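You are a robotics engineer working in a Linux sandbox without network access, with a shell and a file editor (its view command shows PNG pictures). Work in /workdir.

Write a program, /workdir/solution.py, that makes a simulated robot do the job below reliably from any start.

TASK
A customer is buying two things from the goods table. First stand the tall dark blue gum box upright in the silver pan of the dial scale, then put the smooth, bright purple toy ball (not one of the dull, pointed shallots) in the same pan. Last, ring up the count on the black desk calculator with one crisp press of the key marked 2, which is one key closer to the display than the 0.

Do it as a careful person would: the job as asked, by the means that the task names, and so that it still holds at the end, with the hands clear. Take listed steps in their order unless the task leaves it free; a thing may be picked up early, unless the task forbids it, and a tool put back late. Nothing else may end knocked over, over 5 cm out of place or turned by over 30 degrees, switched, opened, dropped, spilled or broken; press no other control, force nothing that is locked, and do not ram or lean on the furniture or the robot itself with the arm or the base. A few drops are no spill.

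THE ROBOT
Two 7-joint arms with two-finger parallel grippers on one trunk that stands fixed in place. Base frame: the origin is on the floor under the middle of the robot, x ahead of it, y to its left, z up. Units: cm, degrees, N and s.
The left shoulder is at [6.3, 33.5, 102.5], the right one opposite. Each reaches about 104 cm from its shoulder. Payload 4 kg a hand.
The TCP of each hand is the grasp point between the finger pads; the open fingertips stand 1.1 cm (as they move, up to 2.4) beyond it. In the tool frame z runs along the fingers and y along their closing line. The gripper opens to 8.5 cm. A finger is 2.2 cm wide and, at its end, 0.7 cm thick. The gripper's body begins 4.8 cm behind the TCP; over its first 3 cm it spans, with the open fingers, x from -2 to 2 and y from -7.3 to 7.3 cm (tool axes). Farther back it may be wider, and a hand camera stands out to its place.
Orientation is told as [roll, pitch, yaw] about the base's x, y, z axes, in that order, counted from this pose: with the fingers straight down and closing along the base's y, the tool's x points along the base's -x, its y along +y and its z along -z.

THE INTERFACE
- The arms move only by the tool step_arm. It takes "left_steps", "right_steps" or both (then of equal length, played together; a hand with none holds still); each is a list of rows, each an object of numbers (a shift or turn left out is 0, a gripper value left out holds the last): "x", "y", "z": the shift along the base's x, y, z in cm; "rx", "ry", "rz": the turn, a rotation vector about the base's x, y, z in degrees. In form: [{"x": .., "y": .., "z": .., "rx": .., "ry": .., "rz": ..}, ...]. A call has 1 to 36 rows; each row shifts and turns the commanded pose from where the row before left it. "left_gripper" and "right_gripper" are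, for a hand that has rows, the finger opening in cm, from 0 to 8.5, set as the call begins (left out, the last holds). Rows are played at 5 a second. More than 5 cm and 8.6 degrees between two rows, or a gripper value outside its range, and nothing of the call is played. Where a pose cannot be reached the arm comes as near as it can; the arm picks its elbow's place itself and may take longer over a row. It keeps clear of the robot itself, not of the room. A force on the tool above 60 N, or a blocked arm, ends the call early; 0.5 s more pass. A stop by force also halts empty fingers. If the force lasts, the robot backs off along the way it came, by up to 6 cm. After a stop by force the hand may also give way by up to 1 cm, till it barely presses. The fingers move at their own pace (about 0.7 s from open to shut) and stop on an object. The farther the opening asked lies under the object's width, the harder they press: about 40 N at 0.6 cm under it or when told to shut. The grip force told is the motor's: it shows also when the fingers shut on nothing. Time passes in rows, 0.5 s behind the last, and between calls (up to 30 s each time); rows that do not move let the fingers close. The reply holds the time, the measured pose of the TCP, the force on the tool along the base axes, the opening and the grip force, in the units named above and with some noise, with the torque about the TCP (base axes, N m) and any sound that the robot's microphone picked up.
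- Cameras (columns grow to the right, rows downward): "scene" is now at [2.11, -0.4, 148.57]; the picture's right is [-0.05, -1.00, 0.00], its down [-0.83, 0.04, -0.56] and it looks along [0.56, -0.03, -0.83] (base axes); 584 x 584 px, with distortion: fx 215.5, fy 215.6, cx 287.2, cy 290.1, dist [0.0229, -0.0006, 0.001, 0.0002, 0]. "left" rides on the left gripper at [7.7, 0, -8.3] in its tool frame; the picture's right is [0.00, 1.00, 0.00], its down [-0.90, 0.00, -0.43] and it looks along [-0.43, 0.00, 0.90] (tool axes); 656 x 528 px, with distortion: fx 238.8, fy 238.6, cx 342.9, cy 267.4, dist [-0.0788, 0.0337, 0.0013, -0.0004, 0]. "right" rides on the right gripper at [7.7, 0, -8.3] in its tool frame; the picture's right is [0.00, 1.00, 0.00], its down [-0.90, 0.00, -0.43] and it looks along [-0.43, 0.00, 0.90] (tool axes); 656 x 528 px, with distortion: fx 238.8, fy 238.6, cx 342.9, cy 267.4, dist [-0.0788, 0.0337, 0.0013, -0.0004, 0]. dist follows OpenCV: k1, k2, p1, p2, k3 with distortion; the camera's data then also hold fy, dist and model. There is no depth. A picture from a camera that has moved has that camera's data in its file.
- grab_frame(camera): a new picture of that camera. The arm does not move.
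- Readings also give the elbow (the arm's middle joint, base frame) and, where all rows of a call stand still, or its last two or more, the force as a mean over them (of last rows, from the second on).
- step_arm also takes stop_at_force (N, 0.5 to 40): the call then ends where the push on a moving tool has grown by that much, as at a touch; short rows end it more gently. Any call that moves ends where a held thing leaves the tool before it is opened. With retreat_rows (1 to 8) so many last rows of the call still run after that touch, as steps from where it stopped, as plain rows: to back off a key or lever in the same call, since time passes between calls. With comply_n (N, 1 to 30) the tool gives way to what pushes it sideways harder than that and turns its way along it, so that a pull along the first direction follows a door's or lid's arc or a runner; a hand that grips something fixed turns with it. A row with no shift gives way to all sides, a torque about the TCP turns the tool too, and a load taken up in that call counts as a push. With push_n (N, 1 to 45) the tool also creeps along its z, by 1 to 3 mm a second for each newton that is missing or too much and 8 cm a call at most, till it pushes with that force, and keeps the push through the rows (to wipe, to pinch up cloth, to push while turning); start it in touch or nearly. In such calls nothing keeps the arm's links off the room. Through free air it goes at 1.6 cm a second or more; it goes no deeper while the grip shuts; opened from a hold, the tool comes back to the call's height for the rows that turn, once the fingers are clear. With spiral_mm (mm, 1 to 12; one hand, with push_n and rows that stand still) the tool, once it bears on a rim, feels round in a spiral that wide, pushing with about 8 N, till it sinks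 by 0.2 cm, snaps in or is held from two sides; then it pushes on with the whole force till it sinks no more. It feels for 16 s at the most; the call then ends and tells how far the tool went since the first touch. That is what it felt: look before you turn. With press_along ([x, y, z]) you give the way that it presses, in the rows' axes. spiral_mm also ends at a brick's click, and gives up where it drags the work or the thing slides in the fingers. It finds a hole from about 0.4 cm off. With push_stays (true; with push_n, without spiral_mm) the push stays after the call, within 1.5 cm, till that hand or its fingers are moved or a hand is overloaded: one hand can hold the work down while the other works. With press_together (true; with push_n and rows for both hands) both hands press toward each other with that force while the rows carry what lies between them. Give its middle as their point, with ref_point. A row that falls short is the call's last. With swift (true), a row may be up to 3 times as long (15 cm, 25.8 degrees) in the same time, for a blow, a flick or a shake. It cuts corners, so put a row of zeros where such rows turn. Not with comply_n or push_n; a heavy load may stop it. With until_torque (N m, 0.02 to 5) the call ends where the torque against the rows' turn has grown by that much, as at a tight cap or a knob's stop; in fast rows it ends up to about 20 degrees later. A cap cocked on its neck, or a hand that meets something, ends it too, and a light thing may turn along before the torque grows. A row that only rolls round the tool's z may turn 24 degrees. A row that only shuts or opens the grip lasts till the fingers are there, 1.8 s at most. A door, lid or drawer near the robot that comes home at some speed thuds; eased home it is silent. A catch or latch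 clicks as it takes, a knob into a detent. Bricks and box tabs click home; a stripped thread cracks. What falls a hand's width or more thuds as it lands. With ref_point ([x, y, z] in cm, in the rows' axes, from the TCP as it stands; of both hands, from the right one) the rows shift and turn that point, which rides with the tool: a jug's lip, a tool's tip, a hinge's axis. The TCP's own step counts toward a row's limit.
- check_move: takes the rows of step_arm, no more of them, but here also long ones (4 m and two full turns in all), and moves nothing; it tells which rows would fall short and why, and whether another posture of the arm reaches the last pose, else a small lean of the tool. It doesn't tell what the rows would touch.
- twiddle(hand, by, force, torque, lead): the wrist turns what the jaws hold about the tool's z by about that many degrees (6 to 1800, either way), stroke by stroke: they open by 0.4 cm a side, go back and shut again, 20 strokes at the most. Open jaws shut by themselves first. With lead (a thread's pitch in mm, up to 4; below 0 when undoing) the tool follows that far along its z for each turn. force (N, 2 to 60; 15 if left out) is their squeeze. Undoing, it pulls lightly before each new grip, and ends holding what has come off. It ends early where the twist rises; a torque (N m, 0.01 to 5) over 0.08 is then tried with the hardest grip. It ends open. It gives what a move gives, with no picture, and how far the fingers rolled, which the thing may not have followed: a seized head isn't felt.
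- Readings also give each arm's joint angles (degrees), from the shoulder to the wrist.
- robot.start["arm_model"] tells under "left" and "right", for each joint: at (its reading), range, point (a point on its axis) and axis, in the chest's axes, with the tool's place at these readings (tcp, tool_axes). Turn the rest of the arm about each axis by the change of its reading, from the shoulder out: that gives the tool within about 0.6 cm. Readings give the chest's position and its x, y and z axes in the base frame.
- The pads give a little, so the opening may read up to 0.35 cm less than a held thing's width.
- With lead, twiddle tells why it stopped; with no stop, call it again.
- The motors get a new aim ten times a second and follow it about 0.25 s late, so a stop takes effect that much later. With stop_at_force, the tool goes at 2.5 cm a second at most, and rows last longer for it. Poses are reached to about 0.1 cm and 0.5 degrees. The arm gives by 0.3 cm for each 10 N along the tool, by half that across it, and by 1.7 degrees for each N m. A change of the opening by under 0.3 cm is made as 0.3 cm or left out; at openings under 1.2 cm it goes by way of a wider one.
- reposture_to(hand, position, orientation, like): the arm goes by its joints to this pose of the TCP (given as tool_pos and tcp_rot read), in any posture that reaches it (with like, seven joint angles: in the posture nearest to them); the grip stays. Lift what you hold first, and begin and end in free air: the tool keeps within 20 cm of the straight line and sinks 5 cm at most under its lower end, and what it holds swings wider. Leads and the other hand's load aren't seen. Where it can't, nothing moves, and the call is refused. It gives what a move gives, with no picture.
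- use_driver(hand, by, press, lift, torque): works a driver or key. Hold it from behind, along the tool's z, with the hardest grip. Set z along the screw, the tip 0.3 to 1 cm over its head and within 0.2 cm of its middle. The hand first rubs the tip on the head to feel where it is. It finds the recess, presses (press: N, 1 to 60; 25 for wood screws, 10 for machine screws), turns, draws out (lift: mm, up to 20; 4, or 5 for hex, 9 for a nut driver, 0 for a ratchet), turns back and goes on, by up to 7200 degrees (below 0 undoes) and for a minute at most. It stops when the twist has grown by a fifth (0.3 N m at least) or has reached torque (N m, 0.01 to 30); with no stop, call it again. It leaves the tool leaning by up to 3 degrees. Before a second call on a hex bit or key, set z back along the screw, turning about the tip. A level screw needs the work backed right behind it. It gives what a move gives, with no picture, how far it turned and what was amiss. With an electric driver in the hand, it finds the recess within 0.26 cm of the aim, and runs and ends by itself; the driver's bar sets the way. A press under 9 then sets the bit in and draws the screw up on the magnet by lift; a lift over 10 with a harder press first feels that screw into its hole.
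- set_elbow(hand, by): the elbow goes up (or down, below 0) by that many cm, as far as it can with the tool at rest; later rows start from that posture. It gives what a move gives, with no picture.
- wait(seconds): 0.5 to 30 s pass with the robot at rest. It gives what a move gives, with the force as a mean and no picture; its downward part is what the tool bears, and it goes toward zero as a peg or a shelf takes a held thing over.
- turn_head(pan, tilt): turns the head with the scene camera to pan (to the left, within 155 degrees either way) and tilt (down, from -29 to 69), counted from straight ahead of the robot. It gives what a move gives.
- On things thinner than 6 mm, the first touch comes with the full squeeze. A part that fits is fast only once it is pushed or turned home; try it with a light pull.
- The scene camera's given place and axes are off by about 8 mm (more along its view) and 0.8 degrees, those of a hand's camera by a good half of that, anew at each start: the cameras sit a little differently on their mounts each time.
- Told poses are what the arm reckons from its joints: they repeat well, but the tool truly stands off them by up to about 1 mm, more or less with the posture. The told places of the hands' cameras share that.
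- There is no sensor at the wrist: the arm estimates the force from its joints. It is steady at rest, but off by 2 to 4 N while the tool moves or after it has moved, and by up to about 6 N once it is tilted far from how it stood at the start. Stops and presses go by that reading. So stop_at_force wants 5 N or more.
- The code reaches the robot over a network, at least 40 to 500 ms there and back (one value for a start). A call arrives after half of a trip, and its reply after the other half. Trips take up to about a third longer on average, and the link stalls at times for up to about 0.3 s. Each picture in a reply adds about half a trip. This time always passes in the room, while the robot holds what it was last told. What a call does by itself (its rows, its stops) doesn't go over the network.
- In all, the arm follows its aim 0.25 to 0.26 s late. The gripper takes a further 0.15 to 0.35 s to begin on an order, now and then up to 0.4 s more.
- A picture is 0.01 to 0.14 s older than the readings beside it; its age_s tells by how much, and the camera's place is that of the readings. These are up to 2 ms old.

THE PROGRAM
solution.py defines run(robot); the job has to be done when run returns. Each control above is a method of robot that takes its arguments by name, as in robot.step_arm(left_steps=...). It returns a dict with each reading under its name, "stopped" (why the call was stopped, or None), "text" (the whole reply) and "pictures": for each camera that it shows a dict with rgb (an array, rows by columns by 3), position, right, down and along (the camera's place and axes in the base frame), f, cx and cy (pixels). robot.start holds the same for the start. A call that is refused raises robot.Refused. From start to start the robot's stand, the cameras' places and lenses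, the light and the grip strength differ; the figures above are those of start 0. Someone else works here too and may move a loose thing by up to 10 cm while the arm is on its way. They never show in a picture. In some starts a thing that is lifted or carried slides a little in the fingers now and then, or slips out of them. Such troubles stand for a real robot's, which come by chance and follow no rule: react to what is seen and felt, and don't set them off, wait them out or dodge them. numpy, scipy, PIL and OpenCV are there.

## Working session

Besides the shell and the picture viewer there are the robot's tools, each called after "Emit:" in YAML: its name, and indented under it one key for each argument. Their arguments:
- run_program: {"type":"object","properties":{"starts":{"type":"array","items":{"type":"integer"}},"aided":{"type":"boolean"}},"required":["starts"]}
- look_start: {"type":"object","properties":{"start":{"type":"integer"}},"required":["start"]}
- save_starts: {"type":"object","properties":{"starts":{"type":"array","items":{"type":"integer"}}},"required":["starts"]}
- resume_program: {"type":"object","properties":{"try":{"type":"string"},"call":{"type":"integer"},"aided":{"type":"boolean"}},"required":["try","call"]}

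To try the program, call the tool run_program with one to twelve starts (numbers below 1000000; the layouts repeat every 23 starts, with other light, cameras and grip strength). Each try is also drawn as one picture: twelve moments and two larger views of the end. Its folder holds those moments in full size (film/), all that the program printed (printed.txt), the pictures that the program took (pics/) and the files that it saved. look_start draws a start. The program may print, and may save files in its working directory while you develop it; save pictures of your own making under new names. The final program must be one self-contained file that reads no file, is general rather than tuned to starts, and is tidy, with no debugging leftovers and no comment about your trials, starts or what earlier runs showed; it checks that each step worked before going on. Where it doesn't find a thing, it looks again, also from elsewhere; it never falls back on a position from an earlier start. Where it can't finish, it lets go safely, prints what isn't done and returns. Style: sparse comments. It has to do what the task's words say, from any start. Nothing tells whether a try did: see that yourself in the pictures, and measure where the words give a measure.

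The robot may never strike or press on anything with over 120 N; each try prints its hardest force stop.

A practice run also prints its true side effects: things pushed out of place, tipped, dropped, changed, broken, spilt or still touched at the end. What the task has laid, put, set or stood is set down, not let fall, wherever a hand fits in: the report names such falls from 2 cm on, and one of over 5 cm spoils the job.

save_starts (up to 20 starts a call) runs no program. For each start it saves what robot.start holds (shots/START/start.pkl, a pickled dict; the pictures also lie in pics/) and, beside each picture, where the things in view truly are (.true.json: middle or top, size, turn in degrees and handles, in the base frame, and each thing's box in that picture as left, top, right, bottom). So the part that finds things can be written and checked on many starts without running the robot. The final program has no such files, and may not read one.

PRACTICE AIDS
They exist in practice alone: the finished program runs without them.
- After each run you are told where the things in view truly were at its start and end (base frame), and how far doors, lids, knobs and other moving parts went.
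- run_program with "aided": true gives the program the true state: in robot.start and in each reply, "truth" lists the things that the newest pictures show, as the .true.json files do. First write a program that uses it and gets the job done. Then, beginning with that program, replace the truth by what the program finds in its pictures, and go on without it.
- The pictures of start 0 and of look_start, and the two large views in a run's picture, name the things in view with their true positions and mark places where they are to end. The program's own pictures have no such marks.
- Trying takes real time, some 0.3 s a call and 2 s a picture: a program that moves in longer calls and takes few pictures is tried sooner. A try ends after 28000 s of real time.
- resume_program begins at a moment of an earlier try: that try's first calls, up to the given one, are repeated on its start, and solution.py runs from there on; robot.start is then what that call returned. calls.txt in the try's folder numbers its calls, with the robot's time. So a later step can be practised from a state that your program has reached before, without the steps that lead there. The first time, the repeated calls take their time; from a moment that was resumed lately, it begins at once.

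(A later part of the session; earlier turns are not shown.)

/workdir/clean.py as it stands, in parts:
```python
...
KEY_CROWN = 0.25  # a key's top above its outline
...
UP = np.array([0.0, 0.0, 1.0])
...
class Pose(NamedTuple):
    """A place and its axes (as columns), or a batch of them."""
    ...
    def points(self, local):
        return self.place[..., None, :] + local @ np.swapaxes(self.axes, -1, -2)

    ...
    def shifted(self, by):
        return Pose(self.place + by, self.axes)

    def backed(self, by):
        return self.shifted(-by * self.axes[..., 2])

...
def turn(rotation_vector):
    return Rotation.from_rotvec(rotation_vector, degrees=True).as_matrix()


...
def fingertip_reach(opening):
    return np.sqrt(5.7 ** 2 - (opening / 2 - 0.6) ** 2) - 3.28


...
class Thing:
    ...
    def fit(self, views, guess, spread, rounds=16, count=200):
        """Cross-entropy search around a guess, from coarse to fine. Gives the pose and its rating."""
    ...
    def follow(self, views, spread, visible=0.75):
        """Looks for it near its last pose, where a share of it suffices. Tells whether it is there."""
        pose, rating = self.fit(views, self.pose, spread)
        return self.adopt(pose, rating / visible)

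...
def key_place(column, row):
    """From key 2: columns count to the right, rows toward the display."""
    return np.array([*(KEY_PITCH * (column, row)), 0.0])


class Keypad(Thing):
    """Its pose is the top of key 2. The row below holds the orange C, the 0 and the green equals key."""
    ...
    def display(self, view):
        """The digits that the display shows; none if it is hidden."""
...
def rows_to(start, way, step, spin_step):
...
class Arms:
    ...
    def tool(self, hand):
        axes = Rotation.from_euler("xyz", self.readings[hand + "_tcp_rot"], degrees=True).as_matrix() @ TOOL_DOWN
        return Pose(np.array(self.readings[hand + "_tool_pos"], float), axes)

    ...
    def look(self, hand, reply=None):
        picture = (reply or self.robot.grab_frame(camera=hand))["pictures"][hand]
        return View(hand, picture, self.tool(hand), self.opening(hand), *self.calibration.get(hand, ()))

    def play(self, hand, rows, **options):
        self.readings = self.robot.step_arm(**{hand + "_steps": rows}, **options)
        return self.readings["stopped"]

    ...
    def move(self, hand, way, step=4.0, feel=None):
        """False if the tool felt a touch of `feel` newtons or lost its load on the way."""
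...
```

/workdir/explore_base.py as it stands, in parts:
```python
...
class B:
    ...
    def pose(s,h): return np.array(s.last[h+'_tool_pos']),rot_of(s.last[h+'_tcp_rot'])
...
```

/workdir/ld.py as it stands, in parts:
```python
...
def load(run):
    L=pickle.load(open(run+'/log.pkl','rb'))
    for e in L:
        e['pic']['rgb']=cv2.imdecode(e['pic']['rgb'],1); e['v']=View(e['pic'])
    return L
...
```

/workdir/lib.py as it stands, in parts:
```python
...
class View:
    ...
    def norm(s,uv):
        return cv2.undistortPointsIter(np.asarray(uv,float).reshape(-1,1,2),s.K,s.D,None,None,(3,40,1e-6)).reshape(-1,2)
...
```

Emit:
run_program:
  starts: [300,305,306,307,308,309,310,311]

```text
start 300: the program ran to its end; ended at 231 s after 121 calls; force stops 0; side effects: none; picture: runs/032_start300/film.png
truly, at the start (base frame, cm): mint gum box middle [79.9, -3.7, 69.7], turned -131.0 degrees; scale pan middle [71.1, -21.8, 89.7], turned -133.0 degrees; toy ball middle [55.4, -17.7, 63.2], turned -135.0 degrees; calculator two key middle [82.3, 17.1, 63.4], slid to -0.0 (shut 0.0, open 0.2); price card middle [71.1, -21.8, 87.4], its own corners [[70.8, -16.5, 87.3], [66.5, -24.4, 87.3], [71.4, -27.1, 87.3], [75.7, -19.2, 87.3]], 100% lying open
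truly, at the end (base frame, cm): mint gum box middle [71.4, -21.5, 95.6], turned -132.0 degrees; scale pan middle [71.1, -21.8, 89.6], turned -133.0 degrees; toy ball middle [67.8, -25.9, 89.0], turned -135.0 degrees; calculator two key middle [82.4, 17.1, 63.4], slid to -0.0 (shut 0.0, open 0.2); price card middle [70.8, -21.8, 87.3], its own corners [[70.7, -16.5, 87.3], [66.1, -24.2, 87.3], [70.9, -27.1, 87.3], [75.6, -19.4, 87.3]], 100% lying open
truly, parts that move: calculator two key slides from 0 (shut) to 2 (open) mm: -0 at the start, -0 to -0 on the way, -0 at the end; scale needle turns from -60 (shut) to 420 (open) degrees: -0.1 at the start, -0.1 to 19.1 on the way, 11 at the end; calculator clear key slides from 0 (shut) to 2 (open) mm: -0 at the start, -0 to -0 on the way, -0 at the end; calculator zero key slides from 0 (shut) to 2 (open) mm: -0 at the start, -0 to -0 on the way, -0 at the end; calculator one key slides from 0 (shut) to 2 (open) mm: -0 at the start, -0 to -0 on the way, -0 at the end; calculator equals key slides from 0 (shut) to 2 (open) mm: -0 at the start, -0 to -0 on the way, -0 at the end; calculator plus key slides from 0 (shut) to 2 (open) mm: -0 at the start, -0 to -0 on the way, -0 at the end; scale platform slides from -2 (shut) to 16 (open) mm: -0 at the start, -0 to -0 on the way, -0 at the end

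start 305: the program ran to its end; ended at 221 s after 119 calls; force stops 0; side effects: none; picture: runs/032_start305/film.png
truly, at the start (base frame, cm): mint gum box middle [83.7, 3.9, 69.7], turned -125.0 degrees; scale pan middle [76.6, -14.9, 89.7], turned -127.0 degrees; toy ball middle [60.6, -12.3, 63.2], turned -129.0 degrees; calculator two key middle [84.2, 24.8, 63.4], slid to -0.0 (shut 0.0, open 0.2); price card middle [76.6, -14.9, 87.4], its own corners [[75.8, -9.7, 87.3], [72.2, -17.9, 87.3], [77.4, -20.1, 87.3], [81.0, -11.9, 87.3]], 100% lying open
truly, at the end (base frame, cm): mint gum box middle [77.0, -14.4, 95.6], turned -124.0 degrees; scale pan middle [76.6, -14.9, 89.6], turned -127.0 degrees; toy ball middle [73.7, -19.6, 89.0], turned -107.0 degrees; calculator two key middle [84.3, 24.8, 63.4], slid to -0.0 (shut 0.0, open 0.2)
truly, parts that move: calculator two key slides from 0 (shut) to 2 (open) mm: -0 at the start, -0 to -0 on the way, -0 at the end; scale needle turns from -60 (shut) to 420 (open) degrees: -0.1 at the start, -0.1 to 17.1 on the way, 11 at the end; calculator plus key slides from 0 (shut) to 2 (open) mm: -0 at the start, -0 to -0 on the way, -0 at the end; scale platform slides from -2 (shut) to 16 (open) mm: -0 at the start, -0 to -0 on the way, -0 at the end; calculator equals key slides from 0 (shut) to 2 (open) mm: -0 at the start, -0 to -0 on the way, -0 at the end; calculator zero key slides from 0 (shut) to 2 (open) mm: -0 at the start, -0 to -0 on the way, -0 at the end; zero screw turns from -90 (shut) to 90 (open) degrees: -0 at the start, -0 to -0 on the way, -0 at the end; salt heap slides from -77 (shut) to 6 (open) mm: -0.1 at the start, -0.1 to -0.1 on the way, -0.1 at the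 end
Stopped: after 1 clicks the display seems to read '22'. Not done: press the 2 once.

start 306: the program ran to its end; ended at 260 s after 123 calls; force stops 0; side effects: none; picture: runs/032_start306/film.png
truly, at the start (base frame, cm): mint gum box middle [77.8, -8.0, 69.7], turned -135.0 degrees; scale pan middle [67.6, -25.3, 89.7], turned -137.0 degrees; toy ball middle [52.3, -20.0, 63.2], turned -139.0 degrees; calculator two key middle [82.0, 12.6, 63.4], slid to -0.0 (shut 0.0, open 0.2); price card middle [67.6, -25.3, 87.4], its own corners [[67.8, -20.0, 87.3], [62.8, -27.5, 87.3], [67.5, -30.5, 87.3], [72.5, -23.0, 87.3]], 100% lying open
truly, at the end (base frame, cm): mint gum box middle [68.2, -24.8, 95.6], turned -136.0 degrees; scale pan middle [67.7, -25.3, 89.6], turned -137.0 degrees; toy ball middle [64.0, -28.2, 89.0], turned -148.0 degrees; calculator two key middle [82.0, 12.6, 63.4], slid to -0.0 (shut 0.0, open 0.2); price card middle [67.8, -25.4, 87.3], its own corners [[67.9, -20.1, 87.3], [63.0, -27.6, 87.3], [67.6, -30.7, 87.3], [72.6, -23.1, 87.3]], 100% lying open; zero screw middle [73.9, -32.0, 78.4], turned to -0.0 degrees (shut -90.0, open 90.0)
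truly, parts that move: calculator two key slides from 0 (shut) to 2 (open) mm: -0 at the start, -0 to -0 on the way, -0 at the end; scale needle turns from -60 (shut) to 420 (open) degrees: -0.1 at the start, -0.1 to 16.8 on the way, 11 at the end; calculator clear key slides from 0 (shut) to 2 (open) mm: -0 at the start, -0 to -0 on the way, -0 at the end; calculator one key slides from 0 (shut) to 2 (open) mm: -0 at the start, -0 to -0 on the way, -0 at the end; calculator zero key slides from 0 (shut) to 2 (open) mm: -0 at the start, -0 to -0 on the way, -0 at the end; calculator four key slides from 0 (shut) to 2 (open) mm: -0 at the start, -0 to -0 on the way, -0 at the end; calculator equals key slides from 0 (shut) to 2 (open) mm: -0 at the start, -0 to -0 on the way, -0 at the end; calculator plus key slides from 0 (shut) to 2 (open) mm: -0 at the start, -0 to -0 on the way, -0 at the end

start 307: the program ran to its end; ended at 209 s after 124 calls; force stops 0; side effects: none; picture: runs/032_start307/film.png
truly, at the start (base frame, cm): mint gum box middle [82.9, -6.3, 69.7], turned -136.0 degrees; scale pan middle [72.5, -23.5, 89.7], turned -138.0 degrees; toy ball middle [57.2, -18.0, 63.2], turned -140.0 degrees; calculator two key middle [87.3, 14.2, 63.4], slid to -0.0 (shut 0.0, open 0.2)
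truly, at the end (base frame, cm): mint gum box middle [72.7, -23.2, 95.6], turned -139.0 degrees; scale pan middle [72.5, -23.5, 89.6], turned -138.0 degrees; toy ball middle [69.0, -26.3, 89.0], turned -151.0 degrees; calculator two key middle [87.3, 14.1, 63.4], slid to -0.0 (shut 0.0, open 0.2); price card middle [72.0, -23.4, 87.3], its own corners [[72.6, -18.2, 87.3], [67.1, -25.2, 87.3], [71.4, -28.7, 87.3], [77.0, -21.6, 87.3]], 100% lying open
truly, parts that move: calculator two key slides from 0 (shut) to 2 (open) mm: -0 at the start, -0 to -0 on the way, -0 at the end; scale needle turns from -60 (shut) to 420 (open) degrees: -0.1 at the start, -0.1 to 17.6 on the way, 11.1 at the end; calculator clear key slides from 0 (shut) to 2 (open) mm: -0 at the start, -0 to -0 on the way, -0 at the end; calculator zero key slides from 0 (shut) to 2 (open) mm: -0 at the start, -0 to -0 on the way, -0 at the end; calculator one key slides from 0 (shut) to 2 (open) mm: -0 at the start, -0 to -0 on the way, -0 at the end; calculator plus key slides from 0 (shut) to 2 (open) mm: -0 at the start, -0 to -0 on the way, -0 at the end; calculator equals key slides from 0 (shut) to 2 (open) mm: -0 at the start, -0 to -0 on the way, -0 at the end; scale platform slides from -2 (shut) to 16 (open) mm: -0 at the start, -0 to -0 on the way, -0 at the end

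start 308: the program ran to its end; ended at 221 s after 121 calls; force stops 0; side effects: none; picture: runs/032_start308/film.png
truly, at the start (base frame, cm): mint gum box middle [84.8, -8.8, 69.7], turned -135.0 degrees; scale pan middle [74.6, -26.2, 89.7], turned -137.0 degrees; toy ball middle [59.3, -20.9, 63.2], turned -139.0 degrees; calculator two key middle [88.9, 11.7, 63.4], slid to -0.0 (shut 0.0, open 0.2)
truly, at the end (base frame, cm): mint gum box middle [75.1, -25.8, 95.6], turned -134.0 degrees; scale pan middle [74.6, -26.2, 89.6], turned -137.0 degrees; toy ball middle [70.3, -30.3, 89.0], turned -137.0 degrees; calculator two key middle [88.9, 11.7, 63.4], slid to -0.0 (shut 0.0, open 0.2); price card middle [74.7, -26.2, 87.3], its own corners [[74.8, -20.9, 87.3], [69.8, -28.4, 87.3], [74.5, -31.5, 87.3], [79.5, -23.9, 87.3]], 100% lying open
truly, parts that move: calculator two key slides from 0 (shut) to 2 (open) mm: -0 at the start, -0 to -0 on the way, -0 at the end; scale needle turns from -60 (shut) to 420 (open) degrees: -0.1 at the start, -0.1 to 16.8 on the way, 11 at the end; calculator clear key slides from 0 (shut) to 2 (open) mm: -0 at the start, -0 to -0 on the way, -0 at the end; calculator plus key slides from 0 (shut) to 2 (open) mm: -0 at the start, -0 to -0 on the way, -0 at the end; calculator equals key slides from 0 (shut) to 2 (open) mm: -0 at the start, -0 to -0 on the way, -0 at the end; scale platform slides from -2 (shut) to 16 (open) mm: -0 at the start, -0 to -0 on the way, -0 at the end; calculator zero key slides from 0 (shut) to 2 (open) mm: -0 at the start, -0 to -0 on the way, -0 at the end; zero screw turns from -90 (shut) to 90 (open) degrees: -0 at the start, -0 to -0 on the way, -0 at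 the end

start 309: the program ran to its end; ended at 707 s after 484 calls; force stops 0; side effects: none; picture: runs/032_start309/film.png
truly, at the start (base frame, cm): mint gum box middle [77.2, -8.9, 69.7], turned -136.0 degrees; scale pan middle [66.9, -26.1, 89.7], turned -138.0 degrees; toy ball middle [51.6, -20.7, 63.2], turned -140.0 degrees; calculator two key middle [81.5, 11.6, 63.4], slid to -0.0 (shut 0.0, open 0.2); price card middle [66.9, -26.1, 87.4], its own corners [[67.1, -20.8, 87.3], [62.1, -28.3, 87.3], [66.7, -31.4, 87.3], [71.7, -23.9, 87.3]], 100% lying open
truly, at the end (base frame, cm): mint gum box middle [67.5, -25.8, 95.6], turned -137.0 degrees; scale pan middle [66.9, -26.0, 89.6], turned -138.0 degrees; toy ball middle [51.6, -20.7, 63.2], turned -140.0 degrees; calculator two key middle [81.5, 11.6, 63.4], slid to -0.0 (shut 0.0, open 0.2); price card middle [66.9, -26.2, 87.3], its own corners [[67.1, -20.9, 87.3], [62.0, -28.3, 87.3], [66.7, -31.5, 87.3], [71.7, -24.0, 87.3]], 100% lying open; zero screw middle [73.1, -32.9, 78.4], turned to -0.0 degrees (shut -90.0, open 90.0)
truly, parts that move: calculator two key slides from 0 (shut) to 2 (open) mm: -0 at the start, -0 to -0 on the way, -0 at the end; scale needle turns from -60 (shut) to 420 (open) degrees: -0.1 at the start, -0.1 to 10.8 on the way, 10.7 at the end; calculator clear key slides from 0 (shut) to 2 (open) mm: -0 at the start, -0 to -0 on the way, -0 at the end; calculator one key slides from 0 (shut) to 2 (open) mm: -0 at the start, -0 to -0 on the way, -0 at the end; calculator zero key slides from 0 (shut) to 2 (open) mm: -0 at the start, -0 to -0 on the way, -0 at the end; calculator four key slides from 0 (shut) to 2 (open) mm: -0 at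 the start, -0 to -0 on the way, -0 at the end; calculator equals key slides from 0 (shut) to 2 (open) mm: -0 at the start, -0 to -0 on the way, -0 at the end; calculator five key slides from 0 (shut) to 2 (open) mm: -0 at the start, -0 to -0 on the way, -0 at the end
Stopped: the fingers did not get hold of the toy ball. Not done: put the toy ball in the pan; press the 2 once.

start 310: the program ran to its end; ended at 208 s after 123 calls; force stops 0; side effects: none; picture: runs/032_start310/film.png
truly, at the start (base frame, cm): mint gum box middle [82.5, -6.8, 69.7], turned -136.0 degrees; scale pan middle [72.1, -24.0, 89.7], turned -138.0 degrees; toy ball middle [56.8, -18.5, 63.2], turned -140.0 degrees; calculator two key middle [86.9, 13.6, 63.4], slid to -0.0 (shut 0.0, open 0.2); price card middle [72.1, -24.0, 87.4], its own corners [[72.3, -18.7, 87.3], [67.3, -26.2, 87.3], [71.9, -29.3, 87.3], [76.9, -21.9, 87.3]], 100% lying open
truly, at the end (base frame, cm): mint gum box middle [72.6, -23.6, 95.6], turned -133.0 degrees; scale pan middle [72.1, -24.0, 89.6], turned -138.0 degrees; toy ball middle [67.4, -28.3, 89.0], turned -149.0 degrees; calculator two key middle [87.0, 13.6, 63.4], slid to -0.0 (shut 0.0, open 0.2); price card middle [72.0, -23.9, 87.3], its own corners [[72.2, -18.6, 87.3], [67.2, -26.1, 87.3], [71.9, -29.2, 87.3], [76.9, -21.7, 87.3]], 100% lying open
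truly, parts that move: calculator two key slides from 0 (shut) to 2 (open) mm: -0 at the start, -0 to -0 on the way, -0 at the end; scale needle turns from -60 (shut) to 420 (open) degrees: -0.1 at the start, -0.1 to 16 on the way, 11 at the end; calculator clear key slides from 0 (shut) to 2 (open) mm: -0 at the start, -0 to -0 on the way, -0 at the end; calculator zero key slides from 0 (shut) to 2 (open) mm: -0 at the start, -0 to -0 on the way, -0 at the end; calculator plus key slides from 0 (shut) to 2 (open) mm: -0 at the start, -0 to -0 on the way, -0 at the end; calculator equals key slides from 0 (shut) to 2 (open) mm: -0 at the start, -0 to -0 on the way, -0 at the end; scale platform slides from -2 (shut) to 16 (open) mm: -0 at the start, -0 to -0 on the way, -0 at the end; zero screw turns from -90 (shut) to 90 (open) degrees: -0 at the start, -0 to -0 on the way, -0 at the end

start 311: the program ran to its end; ended at 208 s after 122 calls; force stops 0; side effects: none; picture: runs/032_start311/film.png
truly, at the start (base frame, cm): mint gum box middle [84.5, 0.4, 69.7], turned -128.0 degrees; scale pan middle [76.5, -18.0, 89.7], turned -130.0 degrees; toy ball middle [60.6, -14.6, 63.2], turned -132.0 degrees; calculator two key middle [86.1, 21.3, 63.4], slid to -0.0 (shut 0.0, open 0.2); price card middle [76.5, -18.0, 87.4], its own corners [[76.0, -12.8, 87.3], [72.0, -20.8, 87.3], [77.0, -23.3, 87.3], [81.0, -15.2, 87.3]], 100% lying open
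truly, at the end (base frame, cm): mint gum box middle [76.9, -17.5, 95.6], turned -127.0 degrees; scale pan middle [76.5, -18.0, 89.6], turned -130.0 degrees; toy ball middle [72.8, -22.9, 89.0], turned -147.0 degrees; calculator two key middle [86.2, 21.2, 63.4], slid to -0.0 (shut 0.0, open 0.2)
truly, parts that move: calculator two key slides from 0 (shut) to 2 (open) mm: -0 at the start, -0 to -0 on the way, -0 at the end; scale needle turns from -60 (shut) to 420 (open) degrees: -0.1 at the start, -0.1 to 17.2 on the way, 11 at the end; calculator clear key slides from 0 (shut) to 2 (open) mm: -0 at the start, -0 to -0 on the way, -0 at the end; calculator zero key slides from 0 (shut) to 2 (open) mm: -0 at the start, -0 to -0 on the way, -0 at the end; calculator plus key slides from 0 (shut) to 2 (open) mm: -0 at the start, -0 to -0 on the way, -0 at the end; calculator equals key slides from 0 (shut) to 2 (open) mm: -0 at the start, -0 to -0 on the way, -0 at the end; scale platform slides from -2 (shut) to 16 (open) mm: -0 at the start, -0 to -0 on the way, -0 at the end; zero screw turns from -90 (shut) to 90 (open) degrees: -0 at the start, -0 to -0 on the way, -0 at the end
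```

```bash
cd /workdir && export OMP_NUM_THREADS=1 OPENBLAS_NUM_THREADS=1 && python sm.py 032 all 2>&1 | sed 's/<U [a-z]* \[[^]]*\] None>/U/g; s/ Box\.[0-9]*//g; s/ Pan\.[0-9]*//g'; grep -n -m2 -B7 -A1 "^S the fing" runs/032_start309/out.txt | cut -c1-200; tail -12 runs/032_start305/out.txt | cut -c1-250
```

```text
start300 LOC A:Key.90 A:Box.95 A:Bal.68 [l z72.4 a-40 t56 g0.63] [l z98.3 a-40 t56 g0.00] stop U [r z79.3 a18 t20 g3.21] Bal.72 [r z64.5 a50 t40 g-0.16] [r z90.2 a50 t36 g0.00] Bal.75 Bal.75 stop Bal.32 <S the right arm did not reach its pose> U [l z66.2 a-12 t36 g2.97] Key.99 Key.99 D0 click Key.99 D2
start305 LOC A:Key.66 A:Box.86 A:Bal.65 [l z72.7 a-34 t56 g0.18] [l z98.5 a-34 t56 g0.00] stop [r z80.2 a21 t20 g3.32] Bal.69 [r z64.9 a53 t40 g-0.10] [r z90.3 a55 t36 g0.00] Bal.72 Bal.72 stop Bal.33 U [l z66.3 a-6 t36 g2.48] Key.99 Key.99 D0 click Key.99 D22
   >> Stopped: after 1 clicks the display seems to read '22'. Not done: press the 2 once.
start306 LOC A:Key.89 A:Box.94 A:Bal.67 U [l z72.5 a-46 t56 g0.60] [l z98.4 a-46 t56 g0.00] stop [r z79.6 a4 t20 g3.26] Bal.71 [r z64.5 a48 t36 g-0.09] [r z90.3 a40 t36 g0.00] Bal.72 Bal.71 Bal.71 stop Bal.33 <S the right arm did not reach its pose> U [l z66.3 a-15 t36 g2.84] Key.99 Key.99 D0 click Key.99 D2
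start307 LOC A:Key.66 A:Box.87 A:Bal.67 U U [l z72.8 a-45 t56 g0.45] [l z98.4 a-45 t56 g0.00] stop [r z79.5 a17 t20 g3.23] Bal.73 [r z64.4 a49 t28 g-0.04] [r z90. a41 t40 g0.00] Bal.72 Bal.73 Bal.72 stop Bal.33 <S the right arm did not reach its pose> U [l z66.4 a-13 t36 g2.79] Key.99 Key.99 D0 click Key.99 D2
start308 LOC A:Key.77 A:Box.87 A:Bal.68 U [l z72.8 a-44 t62 g0.41] [l z98.5 a-44 t62 g0.00] stop [r z79.5 a13 t20 g3.19] Bal.73 [r z64.5 a49 t36 g-0.23] [r z90.4 a46 t36 g0.00] Bal.71 Bal.71 stop Bal.45 <S the right arm did not reach its pose> U [l z66.4 a-15 t36 g2.79] Key.99 Key.99 D0 click Key.99 D2
start309 LOC A:Key.89 A:Box.97 A:Bal.62 U U [l z72.5 a-47 t62 g0.79] [l z98.4 a-47 t62 g0.00] stop [r z79.4 a-8 t20 g3.36] Bal.72 [r z64.3 a52 t24 g-0.28] [r z90.1 a39 t40 g0.00] short short short [r z90.3 a39 t36 g0.00] short short short [r z90.1 a39 t40 g0.00] short short short [r z90.1 a39 t40 g0.00] short short short [r z90.1 a39 t40 g0.00] short short short [r z90.3 a39 t36 g0.00] short short short [r z90.3 a39 t36 g0.00] short short short [r z90.1 a39 t40 g0.00] short short short [l z90.1 a-5 t40 g0.00] short short short [l z90.3 a-5 t40 g-0.04] Bal.74 Bal.70 Bal.71 stop <S the fingers did not get hold of the toy ball> <S the left arm did not reach its pose> U LOC <S the right arm did not reach its pose> U U [l z79.8 a-38 t20 g2.69] Bal.70 [r z64.4 a48 t28 g-0.28] [r z90.3 a39 t36 g0.00] short short short [r z90.3 a39 t36 g0.00] short short short [r z90.5 a39 t36 g0.00] short short short [r z90.3 a39 t36 g0.00] short short short [r z90.5 a39 t36 g0.00] short short short [r z90.3 a39 t36 g0.00] short short short [r z90.3 a39 t36 g0.00] short short short [r z90.5 a39 t36 g0.00] short short short [l z90.4 a-5 t44 g0.00] Bal.75 Bal.71 Bal.73 stop <S the fingers did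 not get hold of the toy ball> LOC U U [l z80. a-38 t20 g2.87] Bal.73 [r z64.3 a52 t28 g-0.27] [r z90.2 a39 t36 g0.00] short short short [r z90.2 a39 t36 g0.00] short short short [r z90.4 a39 t36 g0.00] short short short [r z90.2 a39 t36 g0.00] short short short [r z90.4 a39 t36 g0.00] short short short [r z90.2 a39 t36 g0.00] short short short [r z90.2 a39 t36 g0.00] short short short [r z90.2 a39 t36 g0.00] short short short [l z90.1 a-5 t40 g0.00] Bal.74 Bal.71 Bal.73 stop <S the fingers did not get hold of the toy ball> LOC U U [r z79.9 a-8 t20 g3.30] Bal.72 [l z64.6 a-66 t8 g-0.24] [l z90.3 a-5 t44 g0.00] short short short [l z90.3 a-5 t44 g0.00] short short short [l z90.1 a-5 t40 g0.00] Bal.76 Bal.72 Bal.74 stop <S the fingers did not get hold of the toy ball> <S the left arm did not reach its pose> U LOC <S the right arm did not reach its pose> U U [l z80.1 a-38 t20 g2.81] Bal.70 [r z64.4 a48 t28 g-0.23] [r z90.1 a39 t36 g0.00] short short short [r z90.3 a39 t36 g0.00] short short short [r z90.1 a39 t36 g0.00] short short short [r z90.1 a39 t36 g0.00] short short short [r z90.1 a39 t36 g0.00] short short short [r z90.1 a39 t36 g0.00] short short short [r z90.1 a39 t36 g0.00] short short short [r z90.3 a39 t36 g0.00] short short short [l z90.1 a-5 t40 g0.00] Bal.66 Bal.71 Bal.67 stop <S the fingers did not get hold of the toy ball> U
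   >> Stopped: the fingers did not get hold of the toy ball. Not done: put the toy ball in the pan; press the 2 once.
start310 LOC A:Key.75 A:Box.91 A:Bal.68 U [l z72.4 a-45 t56 g0.62] [l z98.4 a-45 t56 g0.00] stop [r z79.5 a17 t20 g3.17] Bal.74 [r z64.2 a48 t28 g-0.15] [r z90.1 a40 t36 g0.00] Bal.72 Bal.71 Bal.72 stop Bal.47 <S the right arm did not reach its pose> U [l z66.2 a-14 t36 g2.77] Key.99 Key.99 D0 click Key.99 D2
start311 LOC A:Key.88 A:Box.89 A:Bal.69 U [l z72.7 a-38 t56 g0.66] [l z98.4 a-38 t56 g0.00] stop [r z79.5 a19 t20 g3.19] Bal.72 [r z64.5 a59 t32 g-0.27] [r z90.3 a52 t36 g0.00] Bal.71 Bal.73 Bal.72 stop Bal.45 U [l z66.3 a-9 t36 g2.80] Key.99 Key.99 D0 click Key.99 D2
109-F Ball 1 0.74 [ 51.5 -20.7 63.2] tilt 0
110-  m l 6 [ 51.3 -20.4 70.5] [  32   72  -39   59 -133  -49  169] 4.28 0.1 t 186.1 
111-F Ball 1 0.70 [ 51.5 -20.7 63.2] tilt 0
112-F Ball 2 0.71 [ 51.5 -20.7 63.4] tilt 0
113-  m l 12 [ 51.4 -20.6 66.4] [  33   76  -37   57 -133  -46  169] 4.28 0.5 t 189.0 stopped in row 11 (left hand): the force on the tool changed by as much as 
114-  m l 3 [ 51.4 -20.6 66.4] [  33   76  -37   57 -133  -46  169] 4.28 0.0 t 190.2 
115-  m l 4 [ 51.3 -20.3 70.6] [  32   72  -39   59 -133  -49  169] 4.28 0.1 t 191.6 
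116:S the fingers did not get hold of the toy ball
117-  m l 24 [ 52.9 12.4 100.9] [ -16  102 -154  104  -86 -109  175] 4.28 0.1 t 197.9  left hand out of reach, approached as far as the arm can: row 20 (row 20: joint 7 at its end (1 is at the shoulde
--
186-F Ball 1 0.75 [ 51.5 -20.7 63.3] tilt 0
187-  m l 6 [ 51.4 -20.6 70.7] [ 45  69 -10  52  11  50  -1] 4.32 0.1 t 318.8 
188-F Ball 1 0.71 [ 51.5 -20.7 63.3] tilt 0
189-F Ball 2 0.73 [ 51.5 -20.7 63.3] tilt 0
190-  m l 13 [ 51.3 -20.9 66.4] [45 73 -9 51 11 47  0] 4.32 0.1 t 321.9 stopped in row 11 (left hand): the force on the tool changed by as much as 
191-  m l 3 [ 51.4 -20.9 66.4] [46 73 -9 51 12 47  0] 4.32 0.0 t 323.0 
192-  m l 4 [ 51.4 -20.4 70.5] [ 45  69 -10  53  11  50   0] 4.32 0.1 t 324.4 
193:S the fingers did not get hold of the toy ball
194-  m l 23 [ 56.1 27.9 110. ] [-63  57 -83  84  -2  62  77] 4.32 0.0 t 330.7 
R 190 8 ('left', '[83.6 24.8 66.3]', 'az -6 tilt 36', '[-4.7 0.5 6.5]', 'gap 2.48')
  m l 3 [ 56.1 28. 110. ] [-70  47 -79  97 -14  45  79] 0.0 33.8 t 208.3 
  m l 11 [79. 25.2 72.8] [  5  60   0  83 -39   0  40] 0.0 33.1 t 211.4 
F Keypad 1 1.94 [84.1 24.8 63.5] tilt 0
F Keypad 1 1.95 [84.1 24.8 63.4] tilt 0
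D 0
  m l 5 [83.6 24.9 67.7] [  8  70   4  69 -40   5  38] 0.0 33.4 t 213.8 
  m l 8 [83.6 24.9 67.8] [  8  70   4  69 -40   5  37] 0.0 33.7 t 216.1  heard: click
  m l 5 [79. 25.5 72.9] [  5  60   0  83 -38   0  39] 0.0 33.7 t 217.8 
F Keypad 1 1.95 [84.2 24.8 63.4] tilt 0
D 22
  m l 11 [ 56.  27.9 110.1] [-71  48 -80  97 -13  45  79] 0.0 34.0 t 221.3 
```

View /workdir/v/d.png

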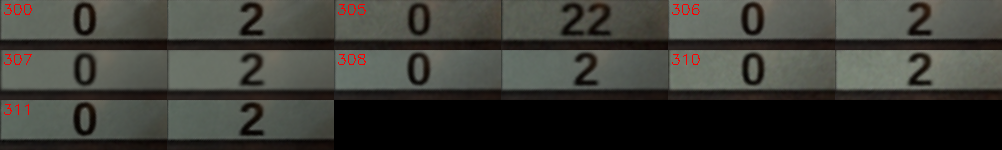

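```bash
cd /workdir && sed -n 60,72p runs/032_start309/out.txt | cut -c1-260; grep "^  c" runs/032_start309/out.txt | sed 's/short by.*//' | cut -c1-170| sort | uniq -c | sort -rn | head -12; python - <<'E'
import pickle,glob
for d in sorted(glob.glob('runs/03[12]_*')):
    R=pickle.load(open(d+'/rec.pkl','rb'))
    for k,(n,kw,r) in enumerate(R):
        if n=='step_arm' and 'click' in r['text']:
            print(d[-3:],k,'dur %.2f'%(r['clock']-R[k-1][2]['clock']),'next %.2f'%(R[k+1][2]['clock']-r['clock']),len(kw['left_steps']),len(R[k+1][1]['left_steps']),'%.2f'%kw['left_steps'][0]['z'],r['left_joint angles'][5])
    if d.endswith('309'):
        for n,kw,r in R:
            if n=='check_move' and 'short' in r['text']: print(r['text']); break
E
```

```text
  m l 14 [ 55.9 28. 110. ] [-60  48 -67  84 -19  65  91] 7.07 0.1 t 125.2 
R 130 36 ('right', '[ 45.6 -19.9 79.4]', 'az -8 tilt 20', '[0. 0. 4.]', 'gap 3.36')
  m l 3 [ 55.9 28. 110. ] [-60  48 -67  84 -19  65  91] 8.51 0.1 t 127.2 
  m l 16 [ 44.8 -15.5 78.2] [ 71  47  24 102 -66   8  43] 8.51 0.0 t 131.7 
  m l 4 [ 41.6 -15.9 76.4] [ 71  50   7 108 -64 -21  26] 8.51 0.1 t 133.4 
  m l 4 [ 46.1 -18.1 79.4] [  42   53  -26   81 -128  -41  112] 8.51 0.0 t 136.6 
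  m l 5 [ 40.4 -20.2 76.5] [  80   57   10   86 -126  -36   62] 8.51 0.1 t 138.7 
  m l 3 [ 42.9 -22.2 78.1] [  68   60   -1   65 -141  -55   78] 8.51 0.1 t 140.2 
F Ball 5 0.72 [ 51.5 -20.7 63.2] tilt 0
R 2960 16 ('right', '[ 51.2 -21.1 64.3]', 'az 52 tilt 24', '[-0.8 -1.  5.9]', 'gap -0.28')
R 1995 3 ('right', '[ 63. -29.3 90.1]', 'az 39 tilt 40', '[0. 0. 4.]', 'gap 0.00')
  c right hand would fall short: row 2, 3, 4 (row 2: the arm would meet the other arm; short by 2.4 cm and 0.0 degrees; another posture of the arm reaches the last pose)
  c right hand would fall short: row 2, 3, 4 (row 2: the arm would meet the other arm; short by 2.4 cm and 0.0 degrees; another posture of the arm reaches the last pose)
     39   c right hand would fall short: row 1, 2, 3, 4 (row 1: the arm would meet the other arm; 
     27   c right hand would fall short: row 1, 2, 3 (row 1: the arm would meet the other arm; 
     19   c right hand would fall short: row 2, 3, 4 (row 2: the arm would meet the other arm; 
      9   c right hand would fall short: row 2 (row 2: the arm would meet the other arm; 
      6   c left hand would fall short: row 3 (row 3: joint 7 at its end (1 is at the shoulder); 
      3   c left hand would fall short: row 1, 2, 3, 4 (row 1: joint 7 at its end (1 is at the shoulder); 
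      2   c right hand would fall short: row 2, 3, 4, 5 (row 2: the arm would meet the other arm; 
107 114 dur 2.20 next 1.70 8 5 -0.39 -29.4
300 192 dur 2.60 next 1.70 9 5 -0.35 6.4
301 118 dur 3.30 next 1.90 8 5 -0.39 20.0
302 165 dur 2.30 next 1.60 9 5 -0.35 21.0
303 115 dur 2.30 next 1.70 8 5 -0.40 -25.6
304 120 dur 2.60 next 2.00 8 5 -0.39 1.2
300 118 dur 2.50 next 2.00 9 5 -0.35 6.6
305 116 dur 2.30 next 1.70 8 5 -0.39 5.5
306 120 dur 2.40 next 2.00 8 5 -0.39 6.9
307 121 dur 2.10 next 2.30 8 5 -0.39 15.1
308 118 dur 2.60 next 1.70 9 5 -0.35 19.2
right hand would fall short: row 2, 3, 4 (row 2: the arm would meet the other arm; short by 2.4 cm and 0.0 degrees; another posture of the arm reaches the last pose)
310 120 dur 2.30 next 2.30 9 5 -0.36 20.6
311 119 dur 2.40 next 1.70 9 5 -0.35 11.2
```

```bash
cd /workdir && cat > src/keytest.py <<'E'


def run(robot):
    arms = Arms(robot); hand = 'left'; out = open('out.txt', 'w')
    touch = arms.tool(hand).shifted(-1.5 * UP); stand = touch.backed(8)
    kp = Keypad(); place = touch.points(np.array([-1.1, 0, fingertip_reach(0)]))[0] - KEY_CROWN * UP
    arms.move(hand, [stand], 2.5); v = arms.look(hand)
    kp.pose = max((kp.fit([v], Pose(place, turn(y * UP)), (0.4, 0.4, 0.3, 0, 0, 4)) for y in range(0, 360, 10)), key=lambda f: f[1])[0]
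    def count():
        arms.move(hand, [stand], 3); s = kp.display(arms.look(hand)); return 0 if s == '0' else len(s)
    n = count()
    for h, d, k, hold in TESTS:
        if n >= 3:
            c = touch.shifted(kp.pose.axes @ key_place(-1, -1)); arms.move(hand, [c.shifted(3 * UP), c.shifted(1 * UP)], 3)
            arms.play(hand, [{'z': -0.5}] * 4 + [{'z': 3.0}]); n = count()
        arms.move(hand, [touch.shifted(h * UP)], 2.5)
        arms.play(hand, rows_to(arms.tool(hand), [touch.shifted(-d * UP)], (h + d + 0.2) / k, 1) + [{'z': 0.0}] * hold + [{'z': 2.0 if k > 3 else 4.0}])
        cl = arms.readings['text'].count('click'); st = arms.readings['stopped']; m = count()
        print('h', h, 'd', d, 'rows', k, 'hold', hold, '-> clicks', cl, 'digits', m - n, st or '', file=out, flush=True); n = m
E
cat clean.py src/keytest.py > solution.py; cat >> solution.py <<'E'
TESTS=[(1.5,.9,6,0),(1.5,.9,6,0),(.6,.3,1,0),(.6,.5,1,0),(.6,.7,1,0),(.6,.9,1,0),(.6,1.2,1,0),(.6,1.5,1,0),(.6,.9,1,1),(.6,.9,1,2),(.6,.9,1,3),(.6,.3,2,0),(.6,.5,2,0),(.6,.7,2,0),(.6,1.2,2,0),(1.5,.3,6,0),(1.5,.5,6,0),(1.5,.7,6,0),(.6,.1,1,3),(.6,0,1,3)]
E
```

```text
(no output)
```

Emit:
resume_program:
  try: "032_start305"
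  call: 115

```text
start 305: the program ran to its end; ended at 340 s after 104 calls; force stops 2, the hardest at 60 N; side effects: calculator clear was pressed out of turn; picture: runs/033_start305/film.png
truly, at the start (base frame, cm): mint gum box middle [83.7, 3.9, 69.7], turned -125.0 degrees; scale pan middle [76.6, -14.9, 89.7], turned -127.0 degrees; toy ball middle [60.6, -12.3, 63.2], turned -129.0 degrees; calculator two key middle [84.2, 24.8, 63.4], slid to -0.0 (shut 0.0, open 0.2); price card middle [76.6, -14.9, 87.4], its own corners [[75.8, -9.7, 87.3], [72.2, -17.9, 87.3], [77.4, -20.1, 87.3], [81.0, -11.9, 87.3]], 100% lying open
truly, at the end (base frame, cm): mint gum box middle [77.0, -14.4, 95.6], turned -124.0 degrees; scale pan middle [76.6, -14.9, 89.6], turned -127.0 degrees; toy ball middle [73.7, -19.6, 89.0], turned -107.0 degrees; calculator two key middle [85.0, 24.8, 63.4], slid to -0.0 (shut 0.0, open 0.2); calculator clear key middle [81.0, 24.4, 63.4], slid to -0.0 (shut 0.0, open 0.2); calculator one key middle [82.8, 26.6, 63.4], slid to -0.0 (shut 0.0, open 0.2); calculator zero key middle [83.2, 22.6, 63.4], slid to -0.0 (shut 0.0, open 0.2); calculator four key middle [84.6, 28.9, 63.4], slid to -0.0 (shut 0.0, open 0.2); calculator equals key middle [85.3, 20.8, 63.4], slid to -0.0 (shut 0.0, open 0.2); calculator five key middle [86.8, 27.1, 63.4], slid to -0.0 (shut 0.0, open 0.2); calculator three key middle [87.2, 23.1, 63.4], slid to -0.0 (shut 0.0, open 0.2); shallot middle [73.7, 19.8, 62.9], turned -129.0 degrees; calculator seven key middle [86.5, 31.1, 63.4], slid to -0.0 (shut 0.0, open 0.2); calculator six key middle [89.0, 25.3, 63.4], slid to -0.0 (shut 0.0, open 0.2); calculator eight key middle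 [88.6, 29.3, 63.4], slid to -0.0 (shut 0.0, open 0.2); desk calculator middle [88.1, 26.4, 62.5], turned -39.0 degrees
truly, parts that move: calculator two key slides from 0 (shut) to 2 (open) mm: -0 at the start, -0 to 1.6 on the way, -0 at the end; scale needle turns from -60 (shut) to 420 (open) degrees: -0.1 at the start, -0.1 to 17.1 on the way, 11 at the end; calculator plus key slides from 0 (shut) to 2 (open) mm: -0 at the start, -0 to -0 on the way, -0 at the end; calculator equals key slides from 0 (shut) to 2 (open) mm: -0 at the start, -0 to -0 on the way, -0 at the end; calculator zero key slides from 0 (shut) to 2 (open) mm: -0 at the start, -0 to -0 on the way, -0 at the end; salt heap slides from -77 (shut) to 6 (open) mm: -0.1 at the start, -0.1 to -0.1 on the way, -0.1 at the end; calculator clear key slides from 0 (shut) to 2 (open) mm: -0 at the start, -0 to -0 on the way, -0 at the end; calculator one key slides from 0 (shut) to 2 (open) mm: -0 at the start, -0 to -0 on the way, -0 at the end
```

```bash
cd /workdir && cat runs/033*/out.txt
```

```text
h 1.5 d 0.9 rows 6 hold 0 -> clicks 1 digits 1 
h 1.5 d 0.9 rows 6 hold 0 -> clicks 1 digits 1 
h 0.6 d 0.3 rows 1 hold 0 -> clicks 0 digits 0 
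h 0.6 d 0.5 rows 1 hold 0 -> clicks 0 digits 0 
h 0.6 d 0.7 rows 1 hold 0 -> clicks 1 digits 1 
h 0.6 d 0.9 rows 1 hold 0 -> clicks 1 digits 1 
h 0.6 d 1.2 rows 1 hold 0 -> clicks 1 digits 1 
h 0.6 d 1.5 rows 1 hold 0 -> clicks 2 digits 2 stopped in row 2 (left hand): the force on the tool passed its limit at 60 N (the readings are from after the stop); the commanded pose is now the measured one
h 0.6 d 0.9 rows 1 hold 1 -> clicks 1 digits 1 
h 0.6 d 0.9 rows 1 hold 2 -> clicks 1 digits 1 
h 0.6 d 0.9 rows 1 hold 3 -> clicks 2 digits 2 stopped in row 3 (left hand): the force on the tool passed its limit at 60 N (the readings are from after the stop); the commanded pose is now the measured one
h 0.6 d 0.3 rows 2 hold 0 -> clicks 0 digits 1 
h 0.6 d 0.5 rows 2 hold 0 -> clicks 1 digits 1 
h 0.6 d 0.7 rows 2 hold 0 -> clicks 1 digits 1 
h 0.6 d 1.2 rows 2 hold 0 -> clicks 1 digits 1 
h 1.5 d 0.3 rows 6 hold 0 -> clicks 0 digits 0 
h 1.5 d 0.5 rows 6 hold 0 -> clicks 1 digits 1 
h 1.5 d 0.7 rows 6 hold 0 -> clicks 1 digits 1 
h 0.6 d 0.1 rows 1 hold 3 -> clicks 0 digits 0 
h 0.6 d 0 rows 1 hold 3 -> clicks 0 digits 0 
```

```bash
cd /workdir && python - <<'E'
import glob,pickle,cv2,numpy as np
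fs=sorted(glob.glob('runs/033_start305/pics/*_left.png')); print(len(fs))
import json
R=pickle.load(open('runs/032_start305/rec.pkl','rb')); print(R[116][1]['left_steps'][0]); print(R[116][2]['text'][-300:]); print(R[115][2]['left_tool_pos'],R[116][2]['left_tool_pos'])
T=[]
for f in fs[-25:]:
    im=cv2.imread(f); T.append(cv2.resize(im[150:290,340:540],(200,140)))
while len(T)%7: T.append(T[0]*0)
cv2.imwrite('v/a.png',np.vstack([np.hstack(T[i:i+7]) for i in range(0,len(T),7)]))
E
grep -l -i "repeat" runs/*/printed.txt runs/*/solution.py | head -3; grep -h -i -B1 -A1 "click" runs/00*/printed.txt | cut -c1-200 | head -30
```

```text
27
{'x': 0.008558696166682958, 'y': 0.0037704895364392144, 'z': -0.3925537118613723, 'rx': -0.015292752616362364, 'ry': -0.01503156012844882, 'rz': -0.010547208032709497}
joint angles: [-87.6, 31.6, -47.5, 99.2, -42.4, 69.0, 112.6]
right_elbow: [6.21, -54.69, 138.6]
left joints allow a turn about the tool's z of: [240.0, -240.0]
chest position: [0.0, -0.0, 102.48]
chest axes: [[1.0, 0.0, 0.0], [0.0, 1.0, 0.0], [0.0, 0.0, 1.0]]
head pan, tilt: [3.9, 44.1]
heard: click
[83.58, 24.86, 67.72] [83.62, 24.9, 67.79]
runs/016_start1/solution.py
runs/017_start1/solution.py
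runs/018_start40/solution.py
```

View /workdir/v/a.png

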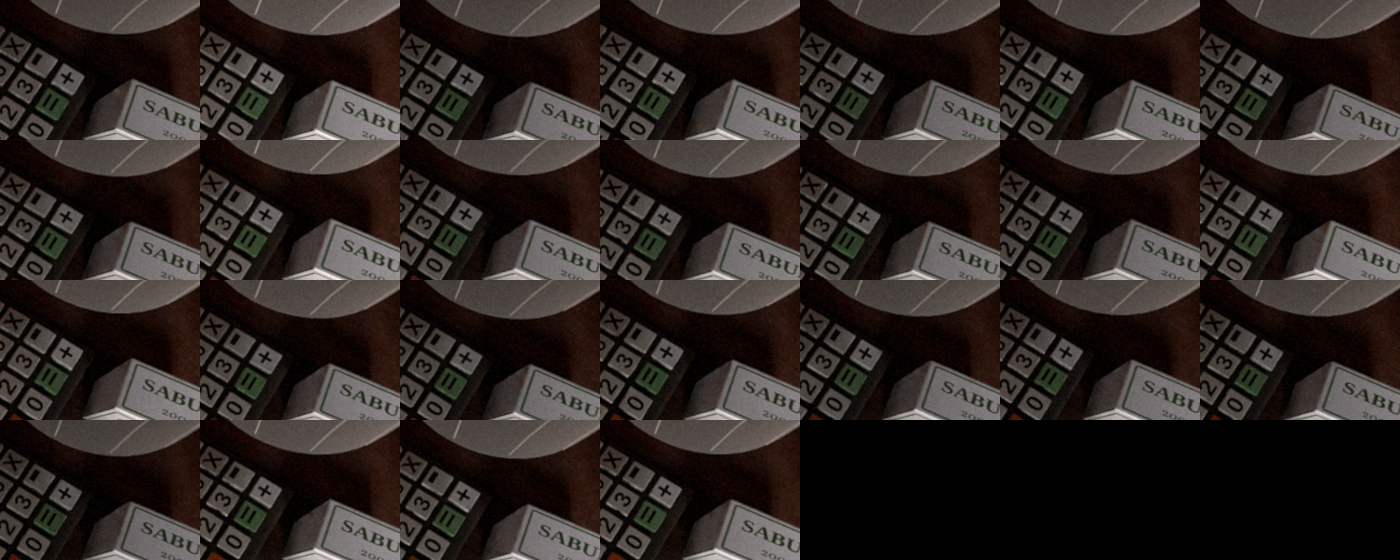

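```bash
cd /workdir && cat > kd.py <<'E'
import glob,sys,cv2,numpy as np
fs=sorted(glob.glob('runs/%s_*/pics/*_left.png'%sys.argv[1]))
T=[np.uint8(255*(cv2.imread(f)[130:220,240:350]/255)**.6) for f in fs]
while len(T)%14: T.append(T[0]*0)
cv2.imwrite('v/a.png',np.vstack([np.hstack(T[i:i+14]) for i in range(0,len(T),14)]))
E
python kd.py 033; grep -h -i "repeat" runs/016_start1/solution.py; grep -h -B2 -A3 "click" runs/01[345]*/out.txt | cut -c1-200 | head -24
```

```text
    pixels = edge_pixels(view)[:, None] + np.array(list(product((-2, 0, 2), repeat=2)))
    borders = np.repeat([key_place(*key) for key in product(range(-1, 3), repeat=2)], 4, axis=0) + KEY_HALF * outward
        across = np.repeat([line[2] for line in lines], 6, axis=0)
    return dict(zip(HANDS, mount_errors(views, pairs, errors, np.repeat([30, 0.1], 3))))
        """Down and up in one stroke, since a held key repeats. It goes again only if nothing was entered."""
  m l [81.  11.7 67.3] [ 0.  -0.1 -0. ] [ 20  70   7  69 -27   4  18] 0.0 37.4 [1.3, 1.0, 1.1] 20.4 None []
  m l [76.4 12.7 73.8] [ 0.   0.  -0.1] [ 20  59   5  83 -26   1  18] 0.0 37.7 [1.5, 1.0, -0.2] 23.0 None []
K t0.45 1.4 None ['heard: click'] [0. 0. 0.]
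  m l [81.  11.7 67.3] [-0.  -0.1 -0. ] [ 20  70   7  69 -26   4  17] 0.0 38.0 [1.1, 0.5, 0.6] 25.2 None []
  m l [76.4 12.7 73.8] [-0. -0. -0.] [ 20  59   5  83 -25   1  17] 0.0 38.0 [1.1, 0.2, -0.4] 27.8 None []
K t0.60 1.3 None ['heard: click'] [0. 0. 0.]
  m l [81.  11.7 67.3] [ 0. -0. -0.] [ 20  70   6  69 -25   4  17] 0.0 37.5 [0.8, 1.1, 1.0] 29.7 None []
  m l [76.4 12.7 73.8] [ 0.1 -0.  -0. ] [ 21  59   6  83 -24   1  16] 0.0 37.9 [1.1, 1.1, -1.0] 32.4 None []
K t0.80 1.4 None ['heard: click'] [0. 0. 0.]
  m l [81.  11.7 67.3] [0.1 0.  0.1] [ 20  70   7  69 -24   4  15] 0.0 37.9 [1.2, 0.2, -0.1] 34.3 None []
  m l [76.4 12.7 73.8] [-0.  -0.1  0. ] [ 20  59   5  83 -23   1  16] 0.0 37.8 [1.1, 0.7, 0.2] 36.9 None []
K t1.00 1.3 None ['heard: click'] [0.1 0.  0. ]
  m l [81.1 11.7 67.3] [0. 0. 0.] [ 20  70   7  69 -23   5  14] 0.0 37.2 [1.2, 0.5, 0.2] 39.0 None []
  m l [76.5 12.7 73.8] [-0. -0.  0.] [ 20  59   4  83 -22   1  15] 0.0 37.6 [0.5, 0.2, -0.7] 41.9 None []
K h0.30 1.6 None ['heard: click'] [0. 0. 0.]
  m l [81.1 11.7 67.3] [ 0.  -0.   0.1] [ 20  70   7  69 -22   4  13] 0.0 37.5 [0.9, 0.2, -0.2] 44.0 None []
  m l [76.5 12.7 73.8] [0.1 0.  0. ] [ 20  59   5  83 -21   1  14] 0.0 37.2 [1.1, 1.0, -0.2] 47.0 None []
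K h0.60 1.7 None ['heard: click'] [0.1 0.  0. ]
  m l [81.2 11.7 67.3] [ 0.1  0.1 -0. ] [ 20  70   6  69 -21   4  13] 0.0 37.8 [0.2, 1.5, -0.7] 49.1 None []
  m l [76.6 12.7 73.8] [-0. -0. -0.] [ 20  59   5  83 -20   1  13] 0.0 37.5 [1.3, 1.7, 0.0] 53.2 None []
K f 2.6 None ['a touch in row 6; it went on from row 7', 'heard: click, click'] [ 0.2 -0.1  0. ]
  m l [ 40  30 125] [ 0.  -0.1 -0.1] [  28  -38   -1  133 -113  -31  107] 0.0 37.3 [1.1, 0.9, 0.6] 58.1 None []
--
  m l [81.1 21.2 67.3] [ 0.1 -0.1  0. ] [  6  69  -2  74 -22   0  27] 0.0 29.3 [0.6, 1.4, -1.9] 26.1 None []
```

View /workdir/v/a.png

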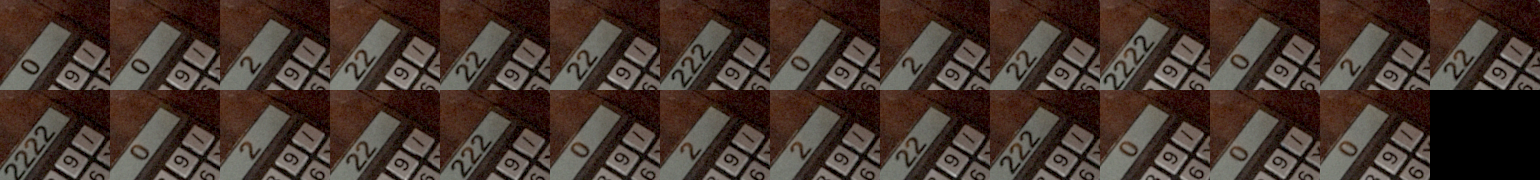

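```bash
cd /workdir && cat > src/keytest.py <<'E'


def run(robot):
    arms = Arms(robot); hand = 'left'; out = open('out.txt', 'w'); rng = np.random.default_rng(1)
    touch = arms.tool(hand).shifted(-1.5 * UP)
    if FIRST: arms.play(hand, FIRST); print('first clicks', arms.readings['text'].count('click'), file=out)
    kp = Keypad(); place = touch.points(np.array([-1.1, 0, fingertip_reach(0)]))[0] - KEY_CROWN * UP
    arms.move(hand, [touch.backed(8)], 1.5); v = arms.look(hand)
    kp.pose = max((kp.fit([v], Pose(place, turn(y * UP)), (0.4, 0.4, 0.3, 0, 0, 4)) for y in range(0, 360, 10)), key=lambda f: f[1])[0]
    def count():
        nonlocal touch
        arms.move(hand, [touch.backed(8)], 3); v = arms.look(hand); b = kp.pose; kp.follow([v], (.3, .3, 0, 0, 0, 1))
        touch = touch.shifted(kp.pose.place - b.place); s = kp.display(v); return 0 if s == '0' else len(s)
    print('first digits', count(), file=out)
    for h, d, k, hold, up, reps in TESTS:
        c = touch.shifted(kp.pose.axes @ key_place(-1, -1)); arms.move(hand, [c.shifted(3 * UP), c.shifted(1 * UP)], 3)
        arms.play(hand, [{'z': -0.42}] * 4 + [{'z': 3.0}]); cl = []
        for _ in range(reps):
            t = touch.shifted(np.r_[rng.uniform(-.15, .15, 2), 0])
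            arms.move(hand, [t.shifted(h * UP)], 2.5)
            arms.play(hand, rows_to(arms.tool(hand), [t.shifted(-d * UP)], (h + d + 0.2) / k, 1) + [{'z': 0.0}] * hold + [{'z': z} for z in up])
            cl.append(arms.readings['text'].count('click') + 10 * bool(arms.readings['stopped']))
        b = touch.place; n = count()
        print(h, d, k, hold, up, '-> clicks', *cl, 'digits', n, 'crept %.2f' % np.linalg.norm(touch.place - b), file=out, flush=True)
E
cat clean.py src/keytest.py > solution.py; python - >> solution.py <<'E'
import pickle
R=pickle.load(open('runs/032_start305/rec.pkl','rb')); print('FIRST=',R[116][1]['left_steps'])
print("TESTS=[(1.5,.9,6,0,(2.,.5),5)]*4+[(1.5,1.1,7,0,(2.,.5),5)]*3+[(1.5,.6,6,0,(1.,1.),5)]*4+[(.6,.5,2,h,(2.,),1) for h in (3,4,5,6,9)]")
E
```

```text
(no output)
```

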